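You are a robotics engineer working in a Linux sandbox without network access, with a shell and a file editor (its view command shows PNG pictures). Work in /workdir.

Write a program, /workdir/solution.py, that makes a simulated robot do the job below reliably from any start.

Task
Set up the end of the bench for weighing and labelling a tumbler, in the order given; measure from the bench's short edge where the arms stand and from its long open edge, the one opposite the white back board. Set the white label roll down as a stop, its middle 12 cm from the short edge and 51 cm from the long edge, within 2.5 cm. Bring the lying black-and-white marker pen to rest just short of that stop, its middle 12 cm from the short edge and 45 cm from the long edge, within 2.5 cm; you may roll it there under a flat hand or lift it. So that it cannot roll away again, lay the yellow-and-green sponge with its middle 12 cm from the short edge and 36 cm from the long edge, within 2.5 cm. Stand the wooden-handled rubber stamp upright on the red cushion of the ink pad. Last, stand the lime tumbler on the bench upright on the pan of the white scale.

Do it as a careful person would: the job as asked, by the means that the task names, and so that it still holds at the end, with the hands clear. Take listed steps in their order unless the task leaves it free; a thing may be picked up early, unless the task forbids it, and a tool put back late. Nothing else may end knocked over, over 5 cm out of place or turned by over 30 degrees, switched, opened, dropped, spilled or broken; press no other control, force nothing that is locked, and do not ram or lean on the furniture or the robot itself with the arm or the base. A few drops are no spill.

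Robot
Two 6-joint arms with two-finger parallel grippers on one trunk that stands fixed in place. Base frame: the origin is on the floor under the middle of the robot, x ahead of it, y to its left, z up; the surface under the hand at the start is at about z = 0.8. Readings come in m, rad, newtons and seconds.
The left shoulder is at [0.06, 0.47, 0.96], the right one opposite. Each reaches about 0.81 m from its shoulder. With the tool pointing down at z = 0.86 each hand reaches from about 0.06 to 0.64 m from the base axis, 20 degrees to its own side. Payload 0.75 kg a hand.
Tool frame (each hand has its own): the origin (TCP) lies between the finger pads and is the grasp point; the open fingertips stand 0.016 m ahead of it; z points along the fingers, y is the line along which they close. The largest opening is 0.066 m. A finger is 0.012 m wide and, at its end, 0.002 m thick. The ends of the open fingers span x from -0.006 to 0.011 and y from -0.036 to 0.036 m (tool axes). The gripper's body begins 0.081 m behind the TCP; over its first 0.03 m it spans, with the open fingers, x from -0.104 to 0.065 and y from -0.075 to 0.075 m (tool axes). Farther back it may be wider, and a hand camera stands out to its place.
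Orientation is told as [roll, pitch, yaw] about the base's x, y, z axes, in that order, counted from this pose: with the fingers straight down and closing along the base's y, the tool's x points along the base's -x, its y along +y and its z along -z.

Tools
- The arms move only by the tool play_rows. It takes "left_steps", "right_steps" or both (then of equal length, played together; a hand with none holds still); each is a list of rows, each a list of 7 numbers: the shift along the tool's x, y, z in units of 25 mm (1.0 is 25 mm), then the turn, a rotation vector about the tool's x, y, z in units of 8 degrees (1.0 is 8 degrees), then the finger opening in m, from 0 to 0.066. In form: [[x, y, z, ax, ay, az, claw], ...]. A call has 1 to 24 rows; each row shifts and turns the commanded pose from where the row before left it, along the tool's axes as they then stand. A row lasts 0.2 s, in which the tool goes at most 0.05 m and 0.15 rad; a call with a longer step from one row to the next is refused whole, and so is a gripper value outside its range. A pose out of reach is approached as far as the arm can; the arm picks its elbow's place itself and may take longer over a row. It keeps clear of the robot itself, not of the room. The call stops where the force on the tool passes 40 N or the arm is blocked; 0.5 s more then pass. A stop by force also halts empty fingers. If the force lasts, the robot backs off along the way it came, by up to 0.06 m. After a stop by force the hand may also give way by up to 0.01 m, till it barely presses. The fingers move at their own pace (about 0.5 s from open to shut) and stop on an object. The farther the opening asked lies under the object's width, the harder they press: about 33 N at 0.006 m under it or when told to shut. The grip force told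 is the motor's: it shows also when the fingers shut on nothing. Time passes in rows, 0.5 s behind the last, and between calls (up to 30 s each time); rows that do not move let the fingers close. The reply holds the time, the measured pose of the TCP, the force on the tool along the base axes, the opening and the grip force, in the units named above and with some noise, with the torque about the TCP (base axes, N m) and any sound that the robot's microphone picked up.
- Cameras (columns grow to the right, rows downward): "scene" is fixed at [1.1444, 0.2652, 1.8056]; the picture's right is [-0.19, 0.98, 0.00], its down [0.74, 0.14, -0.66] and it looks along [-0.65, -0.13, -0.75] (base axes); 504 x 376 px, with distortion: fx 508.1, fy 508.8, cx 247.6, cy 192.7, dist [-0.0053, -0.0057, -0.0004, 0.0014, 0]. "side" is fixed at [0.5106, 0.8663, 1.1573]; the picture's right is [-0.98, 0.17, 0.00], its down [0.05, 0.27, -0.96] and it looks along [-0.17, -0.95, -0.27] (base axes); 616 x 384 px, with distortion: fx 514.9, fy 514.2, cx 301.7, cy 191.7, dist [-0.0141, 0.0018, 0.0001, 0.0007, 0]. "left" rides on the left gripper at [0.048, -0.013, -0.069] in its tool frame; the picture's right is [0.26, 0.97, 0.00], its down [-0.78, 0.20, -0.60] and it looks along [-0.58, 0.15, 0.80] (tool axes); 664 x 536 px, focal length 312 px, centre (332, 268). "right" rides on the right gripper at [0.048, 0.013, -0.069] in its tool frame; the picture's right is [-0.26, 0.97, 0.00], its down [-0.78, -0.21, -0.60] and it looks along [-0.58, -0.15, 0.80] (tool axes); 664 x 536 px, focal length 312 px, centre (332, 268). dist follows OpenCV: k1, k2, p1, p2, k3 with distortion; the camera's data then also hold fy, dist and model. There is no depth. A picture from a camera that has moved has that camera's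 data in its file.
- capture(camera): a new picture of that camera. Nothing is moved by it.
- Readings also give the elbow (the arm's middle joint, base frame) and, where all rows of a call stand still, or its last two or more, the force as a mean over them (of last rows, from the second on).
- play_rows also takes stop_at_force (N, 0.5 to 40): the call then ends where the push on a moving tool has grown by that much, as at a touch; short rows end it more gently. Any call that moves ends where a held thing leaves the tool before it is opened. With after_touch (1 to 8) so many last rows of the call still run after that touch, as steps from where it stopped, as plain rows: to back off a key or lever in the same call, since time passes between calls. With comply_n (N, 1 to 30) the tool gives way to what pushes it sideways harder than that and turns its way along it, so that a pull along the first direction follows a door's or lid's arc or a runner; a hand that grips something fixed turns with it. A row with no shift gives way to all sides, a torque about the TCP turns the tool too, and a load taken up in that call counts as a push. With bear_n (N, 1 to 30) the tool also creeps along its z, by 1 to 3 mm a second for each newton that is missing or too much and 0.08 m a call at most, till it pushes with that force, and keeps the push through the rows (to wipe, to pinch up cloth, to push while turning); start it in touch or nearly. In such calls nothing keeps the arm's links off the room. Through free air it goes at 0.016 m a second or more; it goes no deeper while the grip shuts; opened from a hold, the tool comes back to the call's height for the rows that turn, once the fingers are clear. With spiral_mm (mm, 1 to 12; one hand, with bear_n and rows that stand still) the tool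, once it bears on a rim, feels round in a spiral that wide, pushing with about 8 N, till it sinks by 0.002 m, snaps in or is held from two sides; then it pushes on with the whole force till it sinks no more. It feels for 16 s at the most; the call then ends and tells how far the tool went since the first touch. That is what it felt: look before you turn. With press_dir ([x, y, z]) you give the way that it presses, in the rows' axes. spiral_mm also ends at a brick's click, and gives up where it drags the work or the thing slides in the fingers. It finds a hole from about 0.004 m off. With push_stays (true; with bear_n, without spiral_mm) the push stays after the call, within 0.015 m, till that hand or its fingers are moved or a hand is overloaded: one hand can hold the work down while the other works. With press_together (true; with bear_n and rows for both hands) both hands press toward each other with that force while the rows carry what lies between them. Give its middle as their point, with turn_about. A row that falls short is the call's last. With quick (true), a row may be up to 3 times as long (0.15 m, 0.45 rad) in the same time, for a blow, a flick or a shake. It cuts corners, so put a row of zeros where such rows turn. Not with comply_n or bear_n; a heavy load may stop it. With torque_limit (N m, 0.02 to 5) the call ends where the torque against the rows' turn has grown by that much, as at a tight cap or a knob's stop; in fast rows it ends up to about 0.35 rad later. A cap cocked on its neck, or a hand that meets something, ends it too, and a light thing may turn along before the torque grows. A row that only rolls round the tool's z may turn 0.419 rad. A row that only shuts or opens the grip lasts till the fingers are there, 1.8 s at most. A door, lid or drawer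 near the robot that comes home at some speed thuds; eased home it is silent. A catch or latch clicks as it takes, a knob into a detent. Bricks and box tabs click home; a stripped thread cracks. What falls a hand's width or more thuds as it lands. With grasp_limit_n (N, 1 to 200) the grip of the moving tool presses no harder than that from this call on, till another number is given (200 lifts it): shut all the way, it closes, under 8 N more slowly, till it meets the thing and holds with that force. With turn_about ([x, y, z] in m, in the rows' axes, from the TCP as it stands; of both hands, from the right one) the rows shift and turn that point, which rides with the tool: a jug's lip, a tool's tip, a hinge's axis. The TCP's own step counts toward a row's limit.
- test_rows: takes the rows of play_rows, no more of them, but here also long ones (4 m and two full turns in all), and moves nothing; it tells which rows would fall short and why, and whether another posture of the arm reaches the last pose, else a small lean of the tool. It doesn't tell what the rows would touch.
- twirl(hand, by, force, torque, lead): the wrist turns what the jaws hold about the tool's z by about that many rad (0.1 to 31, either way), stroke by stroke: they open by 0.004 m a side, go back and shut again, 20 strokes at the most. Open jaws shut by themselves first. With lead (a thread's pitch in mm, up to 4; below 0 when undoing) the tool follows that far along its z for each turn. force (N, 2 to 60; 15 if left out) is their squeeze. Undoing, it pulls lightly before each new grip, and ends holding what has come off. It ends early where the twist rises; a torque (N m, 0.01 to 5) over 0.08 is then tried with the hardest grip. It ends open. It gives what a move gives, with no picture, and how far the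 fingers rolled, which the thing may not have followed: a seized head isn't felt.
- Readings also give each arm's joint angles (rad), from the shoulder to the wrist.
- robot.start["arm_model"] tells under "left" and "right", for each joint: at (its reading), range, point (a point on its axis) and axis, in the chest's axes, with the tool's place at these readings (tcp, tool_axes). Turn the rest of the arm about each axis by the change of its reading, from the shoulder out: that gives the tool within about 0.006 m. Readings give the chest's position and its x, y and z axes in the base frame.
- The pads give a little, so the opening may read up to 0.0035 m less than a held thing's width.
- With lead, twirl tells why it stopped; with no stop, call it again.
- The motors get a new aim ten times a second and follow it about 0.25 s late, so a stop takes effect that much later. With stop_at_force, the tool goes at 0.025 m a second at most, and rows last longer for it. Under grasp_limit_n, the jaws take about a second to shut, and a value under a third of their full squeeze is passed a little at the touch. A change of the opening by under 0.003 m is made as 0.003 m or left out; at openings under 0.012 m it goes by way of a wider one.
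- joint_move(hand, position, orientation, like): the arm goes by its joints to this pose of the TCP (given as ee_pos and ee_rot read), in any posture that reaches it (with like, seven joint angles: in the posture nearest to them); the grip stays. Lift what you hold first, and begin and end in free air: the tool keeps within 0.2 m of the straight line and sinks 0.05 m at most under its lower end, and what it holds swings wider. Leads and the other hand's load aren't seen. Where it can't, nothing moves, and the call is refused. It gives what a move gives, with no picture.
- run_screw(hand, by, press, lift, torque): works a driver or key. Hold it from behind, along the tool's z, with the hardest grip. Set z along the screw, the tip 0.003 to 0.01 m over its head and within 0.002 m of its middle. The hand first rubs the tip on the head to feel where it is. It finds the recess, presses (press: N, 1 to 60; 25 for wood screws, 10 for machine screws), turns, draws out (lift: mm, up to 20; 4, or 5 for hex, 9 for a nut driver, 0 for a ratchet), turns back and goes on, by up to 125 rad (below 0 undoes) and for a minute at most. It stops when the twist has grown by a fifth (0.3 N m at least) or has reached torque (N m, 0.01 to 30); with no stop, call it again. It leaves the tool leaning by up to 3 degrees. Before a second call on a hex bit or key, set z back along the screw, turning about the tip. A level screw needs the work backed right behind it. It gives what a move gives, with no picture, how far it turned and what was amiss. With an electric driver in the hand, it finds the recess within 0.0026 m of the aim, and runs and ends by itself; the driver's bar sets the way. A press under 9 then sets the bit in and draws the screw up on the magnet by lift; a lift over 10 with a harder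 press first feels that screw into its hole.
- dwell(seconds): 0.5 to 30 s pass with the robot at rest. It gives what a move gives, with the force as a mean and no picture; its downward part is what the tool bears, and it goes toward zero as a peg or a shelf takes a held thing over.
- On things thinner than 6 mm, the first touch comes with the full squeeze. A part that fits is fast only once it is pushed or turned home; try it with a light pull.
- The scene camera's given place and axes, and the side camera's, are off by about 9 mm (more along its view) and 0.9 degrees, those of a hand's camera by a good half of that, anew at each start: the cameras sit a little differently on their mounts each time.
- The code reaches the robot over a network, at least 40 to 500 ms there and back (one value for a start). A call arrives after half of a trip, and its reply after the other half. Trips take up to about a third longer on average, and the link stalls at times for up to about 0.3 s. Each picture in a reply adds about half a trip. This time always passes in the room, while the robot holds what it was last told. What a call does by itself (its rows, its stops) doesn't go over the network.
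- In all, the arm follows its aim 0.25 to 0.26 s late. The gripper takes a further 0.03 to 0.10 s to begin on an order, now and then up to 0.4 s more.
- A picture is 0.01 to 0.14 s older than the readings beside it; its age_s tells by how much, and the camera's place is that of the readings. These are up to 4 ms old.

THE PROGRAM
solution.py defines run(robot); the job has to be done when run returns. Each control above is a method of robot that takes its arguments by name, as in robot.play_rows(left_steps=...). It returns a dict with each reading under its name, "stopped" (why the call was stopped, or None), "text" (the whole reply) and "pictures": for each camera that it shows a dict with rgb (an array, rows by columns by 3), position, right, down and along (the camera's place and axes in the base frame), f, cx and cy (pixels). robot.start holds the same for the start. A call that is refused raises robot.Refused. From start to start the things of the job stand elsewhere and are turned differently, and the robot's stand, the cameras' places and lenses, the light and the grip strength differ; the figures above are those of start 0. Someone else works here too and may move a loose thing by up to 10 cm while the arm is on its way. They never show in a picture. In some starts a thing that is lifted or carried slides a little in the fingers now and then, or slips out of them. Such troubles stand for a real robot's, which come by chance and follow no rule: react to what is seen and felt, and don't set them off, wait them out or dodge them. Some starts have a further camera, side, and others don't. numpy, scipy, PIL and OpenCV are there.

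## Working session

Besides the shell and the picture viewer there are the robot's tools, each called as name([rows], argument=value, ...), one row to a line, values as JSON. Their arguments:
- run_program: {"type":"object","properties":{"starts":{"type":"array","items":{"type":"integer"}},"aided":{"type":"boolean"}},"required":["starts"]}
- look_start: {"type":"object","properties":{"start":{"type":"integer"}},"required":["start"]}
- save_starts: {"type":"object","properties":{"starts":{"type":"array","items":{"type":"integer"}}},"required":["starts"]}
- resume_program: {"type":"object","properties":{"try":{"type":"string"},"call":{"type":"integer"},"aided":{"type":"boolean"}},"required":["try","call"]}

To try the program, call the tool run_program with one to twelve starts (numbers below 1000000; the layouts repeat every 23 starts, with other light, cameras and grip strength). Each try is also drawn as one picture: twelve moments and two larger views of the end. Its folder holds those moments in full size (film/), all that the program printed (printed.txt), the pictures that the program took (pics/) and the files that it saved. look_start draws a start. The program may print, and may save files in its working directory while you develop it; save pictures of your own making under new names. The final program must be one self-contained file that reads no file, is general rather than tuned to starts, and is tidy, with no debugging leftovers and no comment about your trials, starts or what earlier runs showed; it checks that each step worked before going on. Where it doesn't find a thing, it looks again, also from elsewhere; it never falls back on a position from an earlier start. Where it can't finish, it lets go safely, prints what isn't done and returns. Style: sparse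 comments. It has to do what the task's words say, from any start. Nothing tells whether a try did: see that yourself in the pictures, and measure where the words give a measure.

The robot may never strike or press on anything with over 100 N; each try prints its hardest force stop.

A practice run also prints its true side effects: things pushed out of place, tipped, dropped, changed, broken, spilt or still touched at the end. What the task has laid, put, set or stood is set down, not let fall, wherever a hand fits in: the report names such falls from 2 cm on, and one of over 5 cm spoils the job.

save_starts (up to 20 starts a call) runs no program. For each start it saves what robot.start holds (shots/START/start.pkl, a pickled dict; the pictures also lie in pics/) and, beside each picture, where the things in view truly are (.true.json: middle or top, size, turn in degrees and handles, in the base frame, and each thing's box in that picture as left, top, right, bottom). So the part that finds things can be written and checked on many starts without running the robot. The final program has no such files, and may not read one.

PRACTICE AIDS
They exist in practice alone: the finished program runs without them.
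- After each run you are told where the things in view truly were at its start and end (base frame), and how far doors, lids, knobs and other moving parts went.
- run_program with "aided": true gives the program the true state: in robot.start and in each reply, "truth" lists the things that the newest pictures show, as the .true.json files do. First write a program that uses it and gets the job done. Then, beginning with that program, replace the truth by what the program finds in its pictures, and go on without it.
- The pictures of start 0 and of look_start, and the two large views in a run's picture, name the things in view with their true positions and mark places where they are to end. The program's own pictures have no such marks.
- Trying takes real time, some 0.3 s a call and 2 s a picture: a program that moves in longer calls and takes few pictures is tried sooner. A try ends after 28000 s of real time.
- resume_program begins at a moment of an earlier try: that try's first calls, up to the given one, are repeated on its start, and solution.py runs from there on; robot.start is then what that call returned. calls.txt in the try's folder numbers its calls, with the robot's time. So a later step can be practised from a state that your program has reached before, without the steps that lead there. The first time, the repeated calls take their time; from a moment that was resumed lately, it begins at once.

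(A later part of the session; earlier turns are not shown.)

View /workdir/dev/a.png

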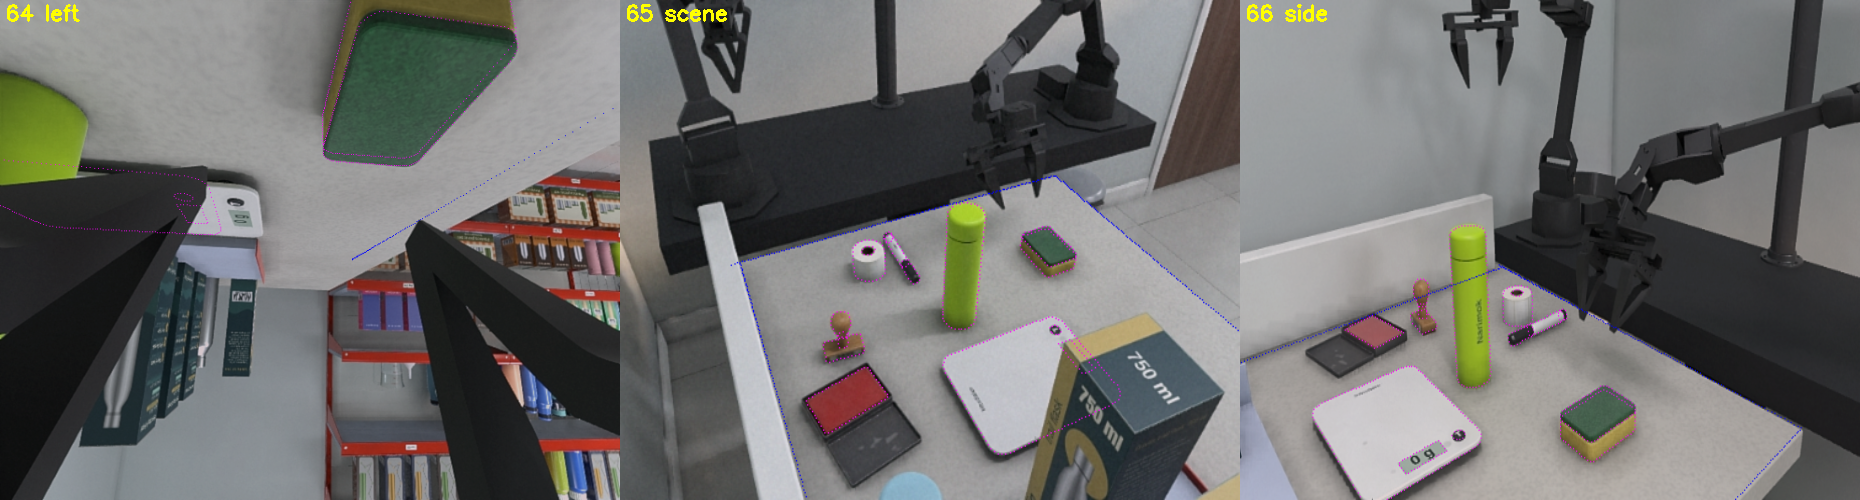

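```bash
cd /workdir && ls && wc -l src/*.py && cat src/d_world.py
```

```text
dev
pics
runs
shots
solution.py
src
start0
   75 src/a_geo.py
   96 src/b_shapes.py
  190 src/c_view.py
  492 src/d_world.py
  191 src/e_plan.py
  119 src/f_arm.py
  258 src/g_job.py
  300 src/h_job.py
 1721 total
# ---------------------------------------------------------------- estimation

class Marks:
    """Outline points of one body (in its own frame) and the pixels at which they were found."""

    def __init__(self, body, points, normal, pixels, sigma, weight):
        self.body, self.points, self.normal, self.pixels = body, points, normal, pixels
        self.sigma, self.weight = sigma, weight


def spread(xy, z, tilt, turn):
    return np.diag(np.square([xy, xy, z, tilt, tilt, turn]))


class Estimate:
    """Poses of several bodies with their joint uncertainty (shift and turn of each, in the base frame)."""

    def __init__(self, names):
        self.slot = {name: slice(6 * k, 6 * k + 6) for k, name in enumerate(names)}
        self.pose = {}
        self.cov = np.zeros((6 * len(names),) * 2)

    def reset(self, name, pose, cov):
        s = self.slot[name]
        self.cov[s, :] = self.cov[:, s] = 0
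        self.cov[s, s] = cov
        self.pose[name] = pose

    def loosen(self, name, cov):
        self.cov[self.slot[name], self.slot[name]] += cov

    def aim(self, view):
        pass

    def placed(self, view, body):
        return self.pose[body]

    def camera_terms(self, view, body, points, pull, J):
        pass

    def rows(self, view, marks):
        pose = self.placed(view, marks.body)
        points = pose(marks.points)
        miss = ((view.project(points)[0] - marks.pixels) * marks.normal).sum(1)
        pull = view.pull(points, marks.normal)
        J = np.zeros((len(points), len(self.cov)))
        J[:, self.slot[marks.body]] = np.c_[pull, np.cross(points - pose.p, pull)]
        self.camera_terms(view, marks.body, points, pull, J)
        return miss, J

    def fit(self, view, measure, rounds):
        """Robust Gauss-Newton update; measure(k) gives the marks for round k. Returns how far the prior was strained."""
        prior, d = dict(self.pose), np.zeros(len(self.cov))
        gain, strain = np.eye(len(d)), 0.0
        for k in range(rounds):
            self.aim(view)
            marks, width = measure(k)
            marks = [m for m in marks if len(m.points)]
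            if not marks:
                break
            for _ in range(3):
                parts = [self.rows(view, m) for m in marks]
                miss, J = np.concatenate([p[0] for p in parts]), np.vstack([p[1] for p in parts])
                sigma = np.concatenate([m.sigma for m in marks])
                w = np.concatenate([np.full(len(m.points), m.weight) for m in marks])
                w = w / sigma ** 2 / (1 + (miss / (width * sigma)) ** 2) ** 2
                info, push = (J.T * w) @ J, (J.T * w) @ (J @ d - miss)
                gain = np.linalg.inv(np.eye(len(d)) + self.cov @ info)
                d = gain @ self.cov @ push
                strain = d @ (push - info @ d)
                self.pose = {name: pose.nudged(d[self.slot[name]]) for name, pose in prior.items()}
                self.aim(view)
        self.cov = gain @ self.cov
        self.cov = (self.cov + self.cov.T) / 2
        return strain


def crossing(part, pose, eye, points, margin):
    """Where the rays from the eye through the points enter a part (1 is at the point); inf where they miss it."""
    local = pose.inv()
    eye = local(eye)
    gap = margin - part.planes[:, :3] @ eye - part.planes[:, 3]
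    rate = (local(points) - eye) @ part.planes[:, :3].T
    t = gap / np.where(np.abs(rate) < 1e-9, 1e-9, rate)
    enter, leave = np.where(rate < 0, t, 0).max(1), np.where(rate >= 0, t, np.inf).min(1)
    return np.where(enter < leave, enter, np.inf)


def trace(view, name, pose, others, reach_px, reach_m):
    """Looks for a thing's outline near a pose. Returns its marks, the share of the visible outline that fits, and
    the share of the whole outline that is visible."""
    marks, fitting, visible, whole = [], 0.0, 0.0, 0.0
    for part in PARTS[name]:
        points, normal = view.outline(pose(part.points))
        whole += part.weight
        local = pose.inv()(points)
        keep = local[:, 2] > part.above
        count = max(keep.sum(), 1)
        uv, depth = view.project(points)
        keep &= view.free(uv) & view.free(uv + 3 * normal)
        if not keep.any():
            continue
        for other in PARTS[name]:
            if other is not part and other.planes is not None:
                same = other.channel == part.channel
                enter = crossing(other, pose, view.cam.p, points, 0.0008 if same else -0.0005)
                keep &= enter > (1e6 if same else 1 - 0.0015 / depth)
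        for other, other_pose in others.items():
            if other != name and other != "scale":
                for piece in PARTS[other]:
                    if piece.planes is not None:
                        keep &= crossing(piece, other_pose, view.cam.p, points, 0.003) > 1
        if not keep.any():
            continue
        local, normal, uv, scale = local[keep], normal[keep], uv[keep], view.f[0] / depth[keep]
        pixels, found = view.edges(part.channel, uv, normal, np.minimum(reach_px + reach_m * scale, 30))
        sigma = np.hypot(0.45, part.slack * scale)
        visible += part.weight * keep.sum() / count
        fitting += part.weight * (found & (norm(pixels - uv) < 1.8 * sigma + 0.3)).sum() / count
        marks.append(Marks(name, local[found], normal[found], pixels[found], sigma[found], part.weight * min(1, 10 / count)))
    return marks, fitting / max(visible, 1e-6), visible / whole


def colour_scores(view, name, pose):
    """For each group of a thing's probes that is in view: whether its colour is wanted, and how much of it is there."""
    for key, sign, points in PROBES[name]:
        uv, depth = view.project(pose(points))
        values = view.sample(view.colour_class(key), uv[None])[0] * (depth > 0.01)
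        if np.count_nonzero(values) > 0.3 * len(values):
            yield sign, values.sum() / np.count_nonzero(values)


def vacant(view, name, pose):
    return any(sign > 0 and score < -0.3 for sign, score in colour_scores(view, name, pose))


class Sighting:
    """One thing fitted by itself to one picture, with room for the camera's error (slack) or with a given leeway."""

    def __init__(self, view, name, pose, others, slack=0.0, cov=None):
        if cov is None:
            ray = pose.p - view.cam.p
            cov = spread(0.012, 0.004, slack, rad(12) if PERIOD[name] else 0)
            cov[:3, :3] += np.outer(ray, ray) * slack ** 2
        own = Estimate([name])
        own.reset(name, pose, cov)
        stages = ((3, 0.007, 6), (2.5, 0.003, 3), (2, 0.0012, 2))
        self.strain = own.fit(view, lambda k: (trace(view, name, own.pose[name], others, *stages[k][:2])[0], stages[k][2]), 3)
        self.name, self.pose = name, own.pose[name]
        self.marks, self.support, self.shown = trace(view, name, self.pose, others, 2, 0.0012)
        self.colour = min((sign * score for sign, score in colour_scores(view, name, self.pose)), default=-1.0)
        self.quality = self.support * min(1, 0.45 + self.shown) + 0.4 * self.colour - 0.02 * self.strain

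    @property
    def sound(self):
        return self.support > 0.55 and self.shown > 0.25 and self.colour > -0.15 and self.strain < 16

    def anchor(self, view):
        middle = np.vstack([m.points for m in self.marks]).mean(0)
        uv, depth = view.project(self.pose(middle))
        sigma = np.full(2, np.hypot(1.5, 0.002 * view.f[0] / depth))
        return Marks(self.name, np.array([middle] * 2), np.eye(2), np.array([uv] * 2), sigma, 1.0)


def in_fingers(view, name, grip):
    """The held thing's pose in the hand, where it may have slid down or pivoted; None if the picture does not tell."""
    pinch, axes = view.tool(PINCH), view.tool.R
    twist = rad(6 if name == "stamp" else 2)
    leeway = np.diag(np.square([0.005, 0.0015, 0.005, twist, rad(7), twist]))

    def fitted(drop, tilt):
        turn = rot(axes[:, 1] * tilt)
        pose = Pose(pinch - turn @ pinch, turn) * (view.tool * grip).shifted(-drop * UP)
        A = np.block([[axes, np.cross(np.eye(3), pose.p - pinch).T @ axes], [np.zeros((3, 3)), axes]])
        found = Sighting(view, name, pose, {}, cov=A @ leeway @ A.T)
        found.quality -= 2 * drop + 0.1 * abs(tilt)
        points, normal = view.outline(found.pose(PARTS[name][0].points))
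        if name == "tumbler" and len(points):
            beyond = view.project(points)[0] + 16 * normal
            found.quality -= 4 * (view.sample(view.colour_class("lime"), beyond[None]) > 0).mean()
        return found

    best = max((fitted(drop, rad(tilt)) for drop in np.arange(0, 0.035, 0.008) for tilt in range(-36, 37, 12)), key=lambda s: s.quality)
    view.cache.clear()
    note("  load", best.quality, best.support, best.shown, best.colour, best.strain)
    return view.tool.inv() * best.pose if best.sound else None


class World(Estimate):
    """The things, the bench's corner, the errors of the fixed cameras and of the hands, and the hand cameras' mounts."""

    def __init__(self):
        super().__init__(THINGS + ("bench", "scene", "side") + HANDS + tuple(h + " mount" for h in HANDS))
        self.mount, self.calibrated, self.posture = {}, set(), {}
        self.lost, self.sure, self.held = set(), set(), None
        self.grip, self.far = None, 0.0
        for name in ("scene", "side"):
            self.reset(name, Pose(), spread(0.009, 0.009, rad(0.8), rad(0.8)))
        for hand in HANDS:
            self.reset(hand, Pose(), spread(0.006, 0.006, rad(3.5), rad(3.5)))

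    def tool(self, hand, read):
        return Pose(read.p + self.pose[hand].p, self.pose[hand].R @ read.R)

    def aim(self, view):
        if view.name in HANDS:
            view.tool = self.tool(view.name, view.given * self.mount[view.name].inv())
            view.cam = view.tool * self.pose[view.name + " mount"]
        else:
            error = self.pose[view.name]
            view.cam = Pose(view.given.p + error.p, error.R @ view.given.R)

    def placed(self, view, body):
        return view.tool if body in HANDS else self.pose[body]

    def camera_terms(self, view, body, points, pull, J):
        swing = np.cross(points - view.cam.p, pull)
        if view.name in HANDS:
            J[:, self.slot[view.name]] -= np.c_[pull, np.cross(points - view.tool.p, pull)]
            J[:, self.slot[view.name + " mount"]] = -np.c_[pull @ view.tool.R, swing @ view.tool.R]
        else:
            J[:, self.slot[view.name]] = -np.c_[pull, swing]

    def known(self):
        return {n: self.pose[n] for n in THINGS if n in self.pose and n not in self.lost and n != self.held}

    def release(self, pose, doubt):
        name, self.held = self.held, None
        place = Pose([*pose.p[:2], self.ground(name, pose.p)], upright(pose.R))
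        self.reset(name, place, spread(doubt, 0.0003, 0.003, 20 * doubt if PERIOD[name] else 0))
        self.sure.discard(name)

    def calibrate(self, view):
        """Finds where the hand's camera sits from the outline of its open fingers."""
        hand, name = view.name, view.name + " mount"
        opening = view.reading[hand + "_opening"]
        fingers = [np.vstack([finger_cut(side, opening, back) for back in (0, 0.04)]) for side in (-1, 1)]
        blocked, view.blocked = view.blocked, np.zeros_like(view.blocked)

        def outline():
            points, normal = (np.vstack(part) for part in zip(*(view.outline(view.tool(f)) for f in fingers)))
            local = view.tool.inv()(points)
            near = local[:, 2] > TIP - 0.035
            return local[near], normal[near]

        def measure(k):
            local, normal = outline()
            reach = np.full(len(local), (9.0, 4.0, 2.5)[k])
            pixels, found = view.edges("dark", view.project(view.tool(local))[0], normal, reach)
            return [Marks(hand, local[found], normal[found], pixels[found], np.full(found.sum(), 0.5), 0.3)], (8, 3, 1.5)[k]

        self.reset(name, self.mount[hand], np.zeros((6, 6)))
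        self.aim(view)
        local, normal = outline()
        steps = np.arange(-0.02, 0.0201, 0.002)
        shifts = np.array(np.meshgrid(steps, steps, steps)).reshape(3, -1).T
        uv = view.project(view.tool(local[None] - shifts[:, None]))[0]
        dark = cv2.GaussianBlur(np.clip((0.55 - view.im[:, :, 1]) / 0.15, -1, 1), (0, 0), 2)
        contrast = (view.sample(dark, uv - 5 * normal) - view.sample(dark, uv + 5 * normal)).mean(1)
        self.reset(name, self.mount[hand].shifted(shifts[contrast.argmax()]), spread(0.005, 0.005, 0.006, 0.006))
        self.fit(view, measure, 3)
        marks = measure(2)[0][0]
        if (np.abs(self.rows(view, marks)[0]) < 1).sum() > 0.65 * len(local):
            self.calibrated.add(hand)
        view.blocked = blocked

    def follow(self, hand, reading):
        """A hand's error wanders as its posture changes."""
        joints = np.array(reading[hand + "_joint angles"])
        change = norm(joints - self.posture.get(hand, joints))
        self.posture[hand] = joints
        shift, turn = min(0.0008 + 0.004 * change, 0.005), min(rad(0.3 + 1.2 * change), rad(2))
        self.loosen(hand, spread(shift, shift, turn, turn))

    def mask_robot(self, view):
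        for hand in HANDS:
            read = tool_pose(view.reading, hand)
            opening = view.reading[hand + "_opening"]
            if hand == view.name:
                for side in (-1, 1):
                    tip, back = (view.project(view.tool(finger_cut(side, opening, s)))[0] for s in (0, 0.04))
                    paint(view.blocked, np.vstack([tip, tip + 10 * (back - tip)]), 4)
                continue
            wrist, elbow = read([0, 0, -0.2]), np.array(view.reading[hand + "_elbow"])
            cube = np.vstack([grid((-1, 1), (-1, 1), z) for z in (-1, 1)]) * 0.036
            bodies = [np.vstack([a + cube, b + cube]) for a, b in ((shoulder(hand), elbow), (elbow, wrist), (wrist, read([0, 0, -0.1])))]
            bodies.append(read(np.vstack([grid((-0.104, 0.065), (-0.075, 0.075), z) for z in (-0.081, -0.14)])))
            bodies += [read(np.vstack([finger_cut(side, opening, s) for s in (0, 0.097)])) for side in (-1, 1)]
            for body in bodies:
                uv, depth = view.project(body)
                if (depth > 0.02).all():
                    paint(view.blocked, uv, 4)

    def mask_load(self, view):
        hand, grip = self.grip
        pose = (view.tool if view.name == hand else self.tool(hand, tool_pose(view.reading, hand))) * grip
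        for part in PARTS[self.held]:
            uv, depth = view.project(pose(part.points))
            if (depth > 0.01).sum() > 2:
                paint(view.blocked, uv[depth > 0.01], 14 if view.name == hand else 4)

    def on_bench(self, points, margin):
        if "bench" not in self.pose:
            return np.ones(points.shape[:-1], bool)
        x, y = np.moveaxis(self.pose["bench"].inv()(points), -1, 0)[:2]
        return (x > margin) & (y < -margin) & (y > margin - BOARD_FROM_EDGE)

    def ground(self, name, p):
        """The height of what a thing stands on at that place."""
        for other, half, height in (("pad", (0.051, 0.032), 0.014), ("scale", (0.085, 0.11), 0.018)):
            if name not in ("pad", "scale") and other in self.known() and (np.abs(self.pose[other].inv()(p)[:2]) < half).all():
                return TOP + height
        return TOP

    def sight(self, view, name, slack):
        others = self.known()
        old, found = others.get(name), []
        if old:
            tracked = Sighting(view, name, old, others, slack)
            if tracked.sound and tracked.support > 0.8 and tracked.shown > 0.5:
                return tracked
            found.append(tracked)

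        def allowed(points):
            return self.on_bench(points, -0.01) & (not old or name not in self.sure or norm(points - old.p) < 0.16)

        for _, pose in search(view, name, allowed, count=6 if name == "scale" else 3):
            if old:
                turn = wrap(pose.yaw - old.yaw, PERIOD[name]) if PERIOD[name] else 0
                pose = Pose(pose.p, rot_z(old.yaw + turn))
            found.append(Sighting(view, name, pose, others, slack))
        return max((s for s in found if s.sound), key=lambda s: s.quality, default=None)

    def oddness(self, view, sightings):
        anchors = [s.anchor(view) for s in sightings]
        parts = [self.rows(view, a) for a in anchors]
        miss, J = np.concatenate([p[0] for p in parts]), np.vstack([p[1] for p in parts])
        info = np.linalg.inv(J @ self.cov @ J.T + np.diag(np.concatenate([a.sigma for a in anchors]) ** 2))
        odd = (info @ miss).reshape(-1, 2)
        return [o @ np.linalg.solve(info[2 * k:2 * k + 2, 2 * k:2 * k + 2], o) for k, o in enumerate(odd)]

    def agreeing(self, view, sightings):
        """Those sightings that fit the things' known places under one camera pose."""
        sightings = [s for s in sightings if self.oddness(view, [s])[0] < 20
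                     and (not PERIOD[s.name] or abs(wrap(s.pose.yaw - self.pose[s.name].yaw)) < rad(14))]
        while sightings:
            odd = self.oddness(view, sightings)
            if max(odd) < 18:
                break
            sightings.pop(int(np.argmax(odd)))
        return sightings

    def convincing(self, view, sighting):
        """Whether a sighting is good enough to replace what is known of the thing's place."""
        name, old = sighting.name, self.known().get(sighting.name)
        if old is None or vacant(view, name, old):
            return sighting.quality > 0.9 and sighting.shown > 0.45
        return sighting.quality > 1.1 and sighting.shown > 0.55 and (name not in self.sure or norm(sighting.pose.p - old.p) < 0.05)

    def bare(self, view, points, border):
        """The pixels of points on the bench, and which of them are neither out of the picture nor behind something."""
        covered = view.blocked.copy()
        for name, pose in self.known().items():
            for part in PARTS[name]:
                uv, depth = view.project(pose(part.points))
                if (depth > 0.02).sum() > 2:
                    paint(covered, uv[depth > 0.02], round(0.006 * view.f[0] / max(depth.mean(), 0.05)))
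        uv, depth = view.project(points)
        return uv, view.free(uv, border, covered) & (depth > 0.05)

    def line_evidence(self, view, points, run, turns):
        """For each turn and offset: how much of that line on the bench's plane shows as a step, and how much is in view."""
        uv, valid = self.bare(view, points, 6)
        valid[:5] = valid[-5:] = False
        valid &= np.roll(valid, 5, 0) & np.roll(valid, -5, 0)
        flat = view.sample(view.channel("any"), uv)
        step = np.roll(flat, 1, 0) - np.roll(flat, -1, 0)
        step = np.clip((step - (np.roll(step, 4, 0) + np.roll(step, -4, 0)) / 3) / 0.035, -1, 1) * valid
        rows = np.arange(len(points))[:, None] + np.rint(run * np.tan(turns)[:, None, None] / 0.002).astype(int)
        index = rows.clip(0, len(points) - 1), np.arange(len(run))
        count = valid[index].sum(2)
        share = np.abs(step[index].reshape(len(turns), len(points), 5, -1).sum(3)).sum(2) / np.maximum(count, 80)
        return 0.8 * maximum_filter1d(share, 5) + 0.2 * share, np.sqrt(count / len(run))

    def find_bench(self, views):
        """Looks outward from the things for the two straight edges on which the pictures agree."""
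        middle = np.median([pose.p for pose in self.known().values()], 0) * [1, 1, 0] + TOP * UP
        turns, offsets, lines = rad(np.arange(-6, 6.1, 0.4)), np.arange(0.02, 0.6, 0.002), []
        for out, along, first in np.array([[[-1, 0, 0], [0, 1, 0], [0, -0.25, 0]], [[0, 1, 0], [1, 0, 0], [0.05, 0, 0]]]):
            run = np.arange(-100, 100) * 0.002
            centre = middle + first * [1, 0, 0]
            points = centre + offsets[:, None, None] * out + run[:, None] * along
            share, weight = np.array([self.line_evidence(view, points, run, turns) for view in views]).swapaxes(0, 1)
            score = (share * weight).sum(0) / (weight.sum(0) + 0.3)
            best = score.max(0)
            if best.max() < 0.4:
                return False
            k = int(np.argmax(best > max(0.4, 0.75 * best.max())))
            k += int(best[k:k + 5].argmax())
            turn = turns[score[:, k].argmax()]
            normal = np.cos(turn) * out - np.sin(turn) * along
            lines.append((normal, normal @ (centre + offsets[k] * out)))
        (short, short_at), (long, long_at) = lines
        if abs(short @ long) > 0.05:
            return False
        corner = np.linalg.solve([short, long, UP], [short_at, long_at, TOP])
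        yaw = (np.arctan2(-short[1], -short[0]) + np.arctan2(-long[0], long[1])) / 2
        self.reset("bench", Pose(corner, rot_z(yaw)), spread(0.008, 0.0003, 0.001, rad(1.5)))
        self.lost |= {name for name, pose in self.known().items() if not self.on_bench(pose.p, 0)}
        self.sure -= self.lost
        return True

    def bench_marks(self, view, reach):
        marks = []
        along = np.arange(0.015, 0.7, 0.015)
        lines = ((np.c_[0 * along, -along, 0 * along], [-1, 0, 0]), (np.c_[along, 0 * along, 0 * along], [0, 1, 0]))
        for local, out in lines if "bench" in self.pose else ():
            bench = self.pose["bench"]
            uv, keep = self.bare(view, bench(local), 8)
            normal = view.project(bench(local + 0.002 * np.cross(UP, out)))[0] - uv
            normal = normal[:, ::-1] * [1, -1] / norm(normal).clip(1e-9)[:, None]
            if keep.sum() < 4 or (view.cam.p - bench.p) @ bench.R @ out > 0.02:
                continue
            scale = view.f[0] / view.project(bench(local[keep]))[1]
            pixels, found = view.edges("any", uv[keep], normal[keep], 1.5 + reach * scale, 4)
            marks.append(Marks("bench", local[keep][found], normal[keep][found], pixels[found],
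                               np.hypot(0.6, 0.001 * scale[found]), min(1, 6 / keep.sum())))
        return marks

    def observe(self, view):
        """Updates everything from one picture and returns the things that it shows."""
        hand = view.name if view.name in HANDS else None
        if hand:
            self.mount.setdefault(hand, tool_pose(view.reading, hand).inv() * view.given)
            self.follow(hand, view.reading)
            if hand not in self.calibrated:
                self.calibrate(view)
        self.aim(view)
        self.mask_robot(view)
        if self.held:
            if hand == self.grip[0] and self.held in UPRIGHT:
                self.grip = hand, in_fingers(view, self.held, self.grip[1]) or self.grip[1]
            self.mask_load(view)
        slack = 0.07 if hand else 0.025
        seen = {n: s for n in THINGS if n != self.held for s in [self.sight(view, n, slack)] if s}
        stayed = self.agreeing(view, (s for n, s in seen.items() if n in self.known()))
        trial = self.cov.copy(), dict(self.pose)
        self.fit(view, lambda k: ([m for s in stayed for m in s.marks], (60, 8)[k]), 2)
        shown = {s.name for s in stayed}
        fresh = {}
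        for name in THINGS:
            if name in shown or name == self.held:
                continue
            if name in self.known():
                again = Sighting(view, name, self.pose[name], self.known(), 0.02)
                if again.sound and norm(again.pose.p - self.pose[name].p) < 0.012:
                    stayed.append(again)
                    continue
            if name in seen and self.convincing(view, seen[name]):
                fresh[name] = seen[name]
        cam = view.cam
        self.cov, self.pose = trial
        self.aim(view)
        for name, s in fresh.items():
            moved = cam * view.cam.inv() * s.pose
            middle = PARTS[name][0].points.mean(0)
            ray = moved(middle) - cam.p
            p = moved.p
            for _ in range(2):
                p = cam.p + ray * (self.ground(name, p) + middle[2] - cam.p[2]) / ray[2] - rot_z(moved.yaw) @ middle
            self.reset(name, Pose(p, rot_z(moved.yaw)), spread(0.1, 0.0003, 0.003, 0.5 if PERIOD[name] else 0))
            self.lost.discard(name)
        self.sure = (self.sure | {s.name for s in stayed if s.quality > 0.85}) - set(fresh)
        used = stayed + list(fresh.values())

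        def measure(k):
            if k < 2:
                return [m for s in used for m in s.marks], (60, 6)[k]
            marks = [m for s in used for m in trace(view, s.name, self.pose[s.name], self.known(), 2, 0.0012)[0]]
            return marks + self.bench_marks(view, (0.008, 0.003)[k - 2]), (3, 2)[k - 2]

        self.fit(view, measure, 4)
        view.cache.clear()
        self.far = max([self.far] + [pose.p[0] + 0.07 for name, pose in self.known().items() if name in self.sure])
        note("  look", view.name, " ".join((s.name[:2].upper() if s.name in fresh else s.name[:2]) + "%.1f" % s.quality for s in used))
        return {s.name for s in used}


def shoulder(hand):
    return np.array([0.06, 0.47 if hand == "left" else -0.47, 0.96])
```

```bash
cd /workdir && cat src/h_job.py
```

```text
class Job:
    def __init__(self, robot):
        self.robot, self.reading = robot, robot.start
        self.world = World()
        self.planner = Planner(self.world)
        self.arms = {hand: Arm(self, hand) for hand in HANDS}
        self.cameras = [c for c in ("scene", "side") if c in robot.start["pictures"]]
        self.parks = {hand: parking(hand, robot.start["pictures"]) for hand in HANDS}
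        self.views, self.view = [], None

    def look(self, *cameras, pictures=None):
        seen = set()
        for camera in cameras:
            self.view = View(camera, (pictures or self.robot.capture(camera=camera)["pictures"])[camera], self.reading)
            seen |= self.world.observe(self.view)
            if "bench" not in self.world.pose:
                self.views.append(self.view)
        return seen

    def travel(self, hand, q):
        arm = self.arms[hand]
        path = None if q is None else Room(self.world, hand).route(arm.stance(), unwound(q, hand), arm.claw)[0]
        if path is None:
            raise Mishap("there is no clear way")
        arm.move(path[1:])

    def park(self, *hands):
        for hand in hands:
            arm = self.arms[hand]
            if norm(arm.pose().p - self.parks[hand][:3]) > 0.04:
                try:
                    self.travel(hand, self.parks[hand])
                except Mishap:
                    arm.move(raised(arm.stance(), 0.05), 0.015)
                    self.travel(hand, self.parks[hand])

    def peer(self, hand, x, y, yaw):
        with suppress(Mishap):
            self.travel(hand, Room(self.world, hand).viewpoint([x, y, TOP], rad(yaw)))
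        self.look(hand)

    def survey(self):
        world = self.world
        self.look(*self.cameras, *HANDS, pictures=self.robot.start["pictures"])
        y = np.clip(max((pose.p[1] for pose in world.known().values()), default=0.15), 0.05, 0.3)
        for hand, spots in (("right", [(0.4, y - 0.37, 0)]), ("left", [(0.42, y + 0.06, 60), (0.35, y + 0.02, -5)])):
            for spot in spots:
                self.peer(hand, *spot)
            self.park(hand)
            self.look(hand)
        self.look(*self.cameras)
        spots = list(SWEEP)
        while not (world.known() and world.find_bench(self.views)):
            if not spots:
                raise Mishap("the bench's edges were not found")
            self.park(OTHER[spots[0][0]])
            self.peer(*spots.pop(0))
        with suppress(Mishap):
            self.find(*THINGS)

    def find(self, *names):
        """Looks again, from more and more places, until these things have been seen where they are believed to be."""
        world, tried = self.world, []
        if not set(names) <= world.sure:
            self.look(*self.cameras)
        while missing := [name for name in THINGS if name in names and name not in world.sure]:
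            near = [("left" if pose.p[1] > 0 else "right", *pose.p[:2], yaw)
                    for name, pose in world.known().items() if name in missing for yaw in (0, 50, -50)]
            spots = [s for s in near + SWEEP if not any(s[::3] == t[::3] and norm(np.subtract(s[1:3], t[1:3])) < 0.03 for t in tried)]
            if not spots or len(tried) > 16:
                raise Mishap("the " + " and the ".join(missing) + " cannot be found")
            note("FIND", missing, spots[0])
            tried.append(spots[0])
            self.park(OTHER[spots[0][0]])
            self.peer(*spots[0])
            if not set(names) <= world.sure:
                self.look(*self.cameras)

    def line_up(self, plan):
        """Brings the open hand to just before the thing, guided by its camera."""
        world, planner, arm, name = self.world, self.planner, self.arms[plan.hand], plan.name
        self.park(OTHER[plan.hand])
        arm.claw = OPEN
        self.travel(plan.hand, backed(planner.approach(plan)[0], 0.06))
        for _ in range(2):
            world.loosen(name, spread(0.002, 0, 0, rad(2) if PERIOD[name] else 0))
            if name not in self.look(plan.hand):
                world.sure.discard(name)
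                raise Mishap(f"the {name} is not where it was")
            if planner.outdated(plan):
                raise Mishap("something has moved")
            arm.settle(planner.approach(plan)[0], 0.0012)

    def take(self, plan):
        world, arm, name, hold = self.world, self.arms[plan.hand], plan.name, plan.hold
        path = self.planner.approach(plan)
        world.sure.discard(name)
        if hold.wide < OPEN:
            arm.grip(hold.wide)
        for q in path[1:-1]:
            arm.move(q, 0.004)
        arm.move(path[-1], 0.007)
        arm.settle(path[-1], 0.0025, 1)
        arm.grip(hold.shut)
        note("  gripped", arm.opening(), arm.squeeze(), 1000 * arm.pose().to(pose_of(path[-1])))
        if not hold.holds(arm.opening(), arm.squeeze()):
            if hold.soft:
                self.right_sponge(arm)
            raise Mishap(f"the fingers did not get the {name}")
        plan.grip = arm.pose().inv() * world.pose[name]
        plan.grip.p[1] -= plan.grip([0, 0, hold.height])[1]
        world.held, world.grip = name, (plan.hand, plan.grip)

    def right_sponge(self, arm):
        """If the sponge has rolled onto its side between the fingers, tips it back with its green side up."""
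        arm.grip(0.022)
        if arm.laden():
            note("RIGHTING")
            self.look(arm.hand)
            q = arm.stance()
            ridge = Pose([*q[:2], TOP + OPEN], rot_z(q[3]))
            half = grid(np.arange(-0.04, 0.04, 0.002), np.arange(0.006, 0.018, 0.002), 0)
            green = max((-1, 1), key=lambda side: self.view.share("green", ridge(side * half)))
            across = np.r_[0.025 * green * ridge.R[:, 1], 0, 0, 0]
            arm.move(q + across, 0.006)
            arm.grip(OPEN)
            arm.move(raised(q, 0.045) + across, 0.01, rest=0)
            arm.move(raised(q, 0.045) - across, 0.006)

    def slid(self, plan):
        """Feels and looks whether the thing is still held as it was; if it has slid, the plan takes over its new pose."""
        if not self.arms[plan.hand].laden():
            raise Slip(f"the {plan.name} slipped out of the fingers")
        self.look(plan.hand)
        change = self.world.grip[1] * plan.grip.inv()
        note("  held", self.arms[plan.hand].opening(), self.arms[plan.hand].squeeze(), (1000 * (change(PINCH) - PINCH)).round(1), np.degrees(rotvec(change.R)).round(1))
        if norm(change(PINCH) - PINCH) < 0.006 and norm(rotvec(change.R)) < rad(6.5):
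            return False
        plan.grip = self.world.grip[1]
        return True

    def carry(self, plan, upset=False):
        """Carries the thing to above its place in legs, watching it and the place. If it slides, or the place cannot
        be reached, it goes to the nearest free place instead. Returns the plan that it ends with."""
        planner, arm, way = self.planner, self.arms[plan.hand], None
        if not upset:
            arm.move(raised(arm.stance(), lift(self.world.pose[plan.name])), 0.01)
        for _ in range(30):
            arrived = way is not None and not len(way)
            if arrived:
                self.look("scene")
            upset = self.slid(plan) or upset
            if not upset and (way is None or planner.outdated(plan)):
                plan.layout, way = self.world.known(), planner.carry_route(plan, arm.stance())[0]
                upset, arrived = way is None or np.isinf(planner.fit(plan)), False
            if upset:
                plan, upset, arrived = planner.refuge(plan, arm.pose() * plan.grip), False, False
                miss = (arm.pose() * plan.grip).to(planner.goal(plan))
                note("  REFUGE", plan.aside, (miss * [1000, 1000, 1000, 57, 57, 57]).round(1))
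                if norm(miss[:2]) < 0.006 and norm(miss[3:]) < rad(5):
                    break
                near, _, low, _, _ = Room(self.world, plan.hand, (plan.name,)).check(arm.stance(), arm.opening(), plan.grip(SKIN[plan.name]))
                arm.move(raised(arm.stance(), np.clip(0.015 - min(near, low), 0, 0.02)), 0.008)
                plan.layout, way = self.world.known(), planner.carry_route(plan, arm.stance())[0]
                if way is None:
                    raise Mishap(f"there is no way to set the {plan.name} down")
            if arrived:
                break
            run = np.cumsum(norm(np.diff(np.vstack([arm.stance(), way]), axis=0) * [1, 1, 1, 0.03, 0.15, 0.15]))
            count = np.searchsorted(run, run[-1] / max(np.ceil(run[-1] / plan.hold.leg), 1)) + 1
            arm.move(way[:count], 0.02)
            way = way[count:]
        return plan

    def set_down(self, plan, q):
        """Lowers the hand until it falls behind its command: then the thing stands."""
        arm = self.arms[plan.hand]
        if arm.stance()[2] > q[2] + 0.012:
            arm.move(raised(q, 0.012), 0.008)
            arm.settle(raised(q, 0.01), 0.002, 1)
        for depth in (0.006, 0.011, 0.016):
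            arm.move(raised(q, -depth), 0.004)
            if arm.stance()[2] > q[2] - depth + 0.003:
                break
        note("  set", 1000 * arm.pose().to(pose_of(q)))
        arm.relax()

    def sponge_hangs(self, arm, q):
        for height in (0.053, 0.08):
            arm.move(raised(q, height), 0.015)
            between = grid((-0.01, 0, 0.01), np.linspace(-0.024, 0.024, 7), TIP)
            if "sponge" not in self.look(arm.hand) and self.view.share("green", self.view.tool(between)) > 0.15:
                return True
        return False

    def shed_sponge(self, arm):
        q = arm.stance()
        for attempt in range(8):
            with suppress(Mishap):
                if attempt % 2:
                    arm.move(rocking(q, 26)[:0:-1], 0.015)
                else:
                    if attempt:
                        arm.move(q, 0.006)
                        arm.grip(HOLDS["sponge"].shut)
                        arm.grip(OPEN)
                    arm.move(rocking(q), 0.012)
            if not self.sponge_hangs(arm, q):
                return
            note("  HANGING")

    def let_go(self, plan):
        world, arm = self.world, self.arms[plan.hand]
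        if world.held:
            world.release(arm.pose() * plan.grip, 0.005 if arm.laden() else 0.02)
        arm.grip(plan.hold.loose)
        if plan.hold.soft:
            self.shed_sponge(arm)
        else:
            arm.move(backed(arm.stance(), standoff(plan)), 0.01, rest=0)
            arm.claw = OPEN
            arm.move(backed(arm.stance(), 0.04), 0.015)
            self.look(plan.hand)

    def put_down(self, plan):
        """After a mishap: sets down what is still held, at a free place if the arm gets there."""
        arm = self.arms[plan.hand]
        if self.world.held and arm.laden():
            with suppress(Mishap):
                plan = self.carry(plan, upset=True)
            with suppress(Mishap):
                pose = arm.pose() * plan.grip
                self.set_down(plan, raised(arm.stance(), self.world.ground(plan.name, pose.p) - pose(SKIN[plan.name])[:, 2].min()))
        return plan

    def shift(self, plan):
        self.line_up(plan)
        try:
            self.take(plan)
            plan = self.carry(plan)
            self.set_down(plan, self.planner.setting(plan))
        except Mishap:
            plan = self.put_down(plan)
            raise
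        finally:
            self.let_go(plan)

    def bring(self, name):
        """Moves a thing to its goal, again and again until it is seen to be there."""
        world, planner = self.world, self.planner
        for _ in range(10):
            self.find(*involved(name))
            plan = planner.next_move(name)
            if plan is None:
                raise Mishap(f"there is no way to take the {name}")
            take = planner.taking(plan)
            note("PLAN", plan.name, plan.hand, "aside" * plan.aside, np.degrees(take[3:]).round())
            try:
                self.shift(plan)
            except Mishap as mishap:
                note("MISHAP", mishap)
                planner.failed.append((plan.hand, take))
            self.look(*self.cameras)
            self.find(plan.name, *involved(name))
            if planner.in_place(name, 0.015):
                note("PLACED", name, 1000 * (planner.target(name).inv() * world.pose[name]).p)
                return
        raise Mishap(f"the {name} did not come to its place")

    def undone(self):
        return [name for name in ORDER if "bench" not in self.world.pose or not self.planner.in_place(name, 0.021)]

    def work(self):
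        """Does the steps in order, and starts again from any that has come undone."""
        self.survey()
        step = 0
        for _ in range(12):
            self.bring(ORDER[step])
            step += 1
            if step == len(ORDER):
                self.park(*HANDS)
                self.world.sure -= set(ORDER)
                self.look(*self.cameras, *HANDS)
            self.find(*(n for name in ORDER[:step] for n in involved(name)))
            step = min([step] + [ORDER.index(name) for name in self.undone()])
            if step == len(ORDER):
                return


def run(robot):
    job = Job(robot)
    try:
        job.work()
    except Mishap as mishap:
        print("Stopped:", mishap)
    for hand in HANDS:
        with suppress(Mishap):
            job.park(hand)
    undone = job.undone()
    print("Not done: " + "; ".join(STEPS[name] for name in undone) if undone else "All five things are in place.")
```

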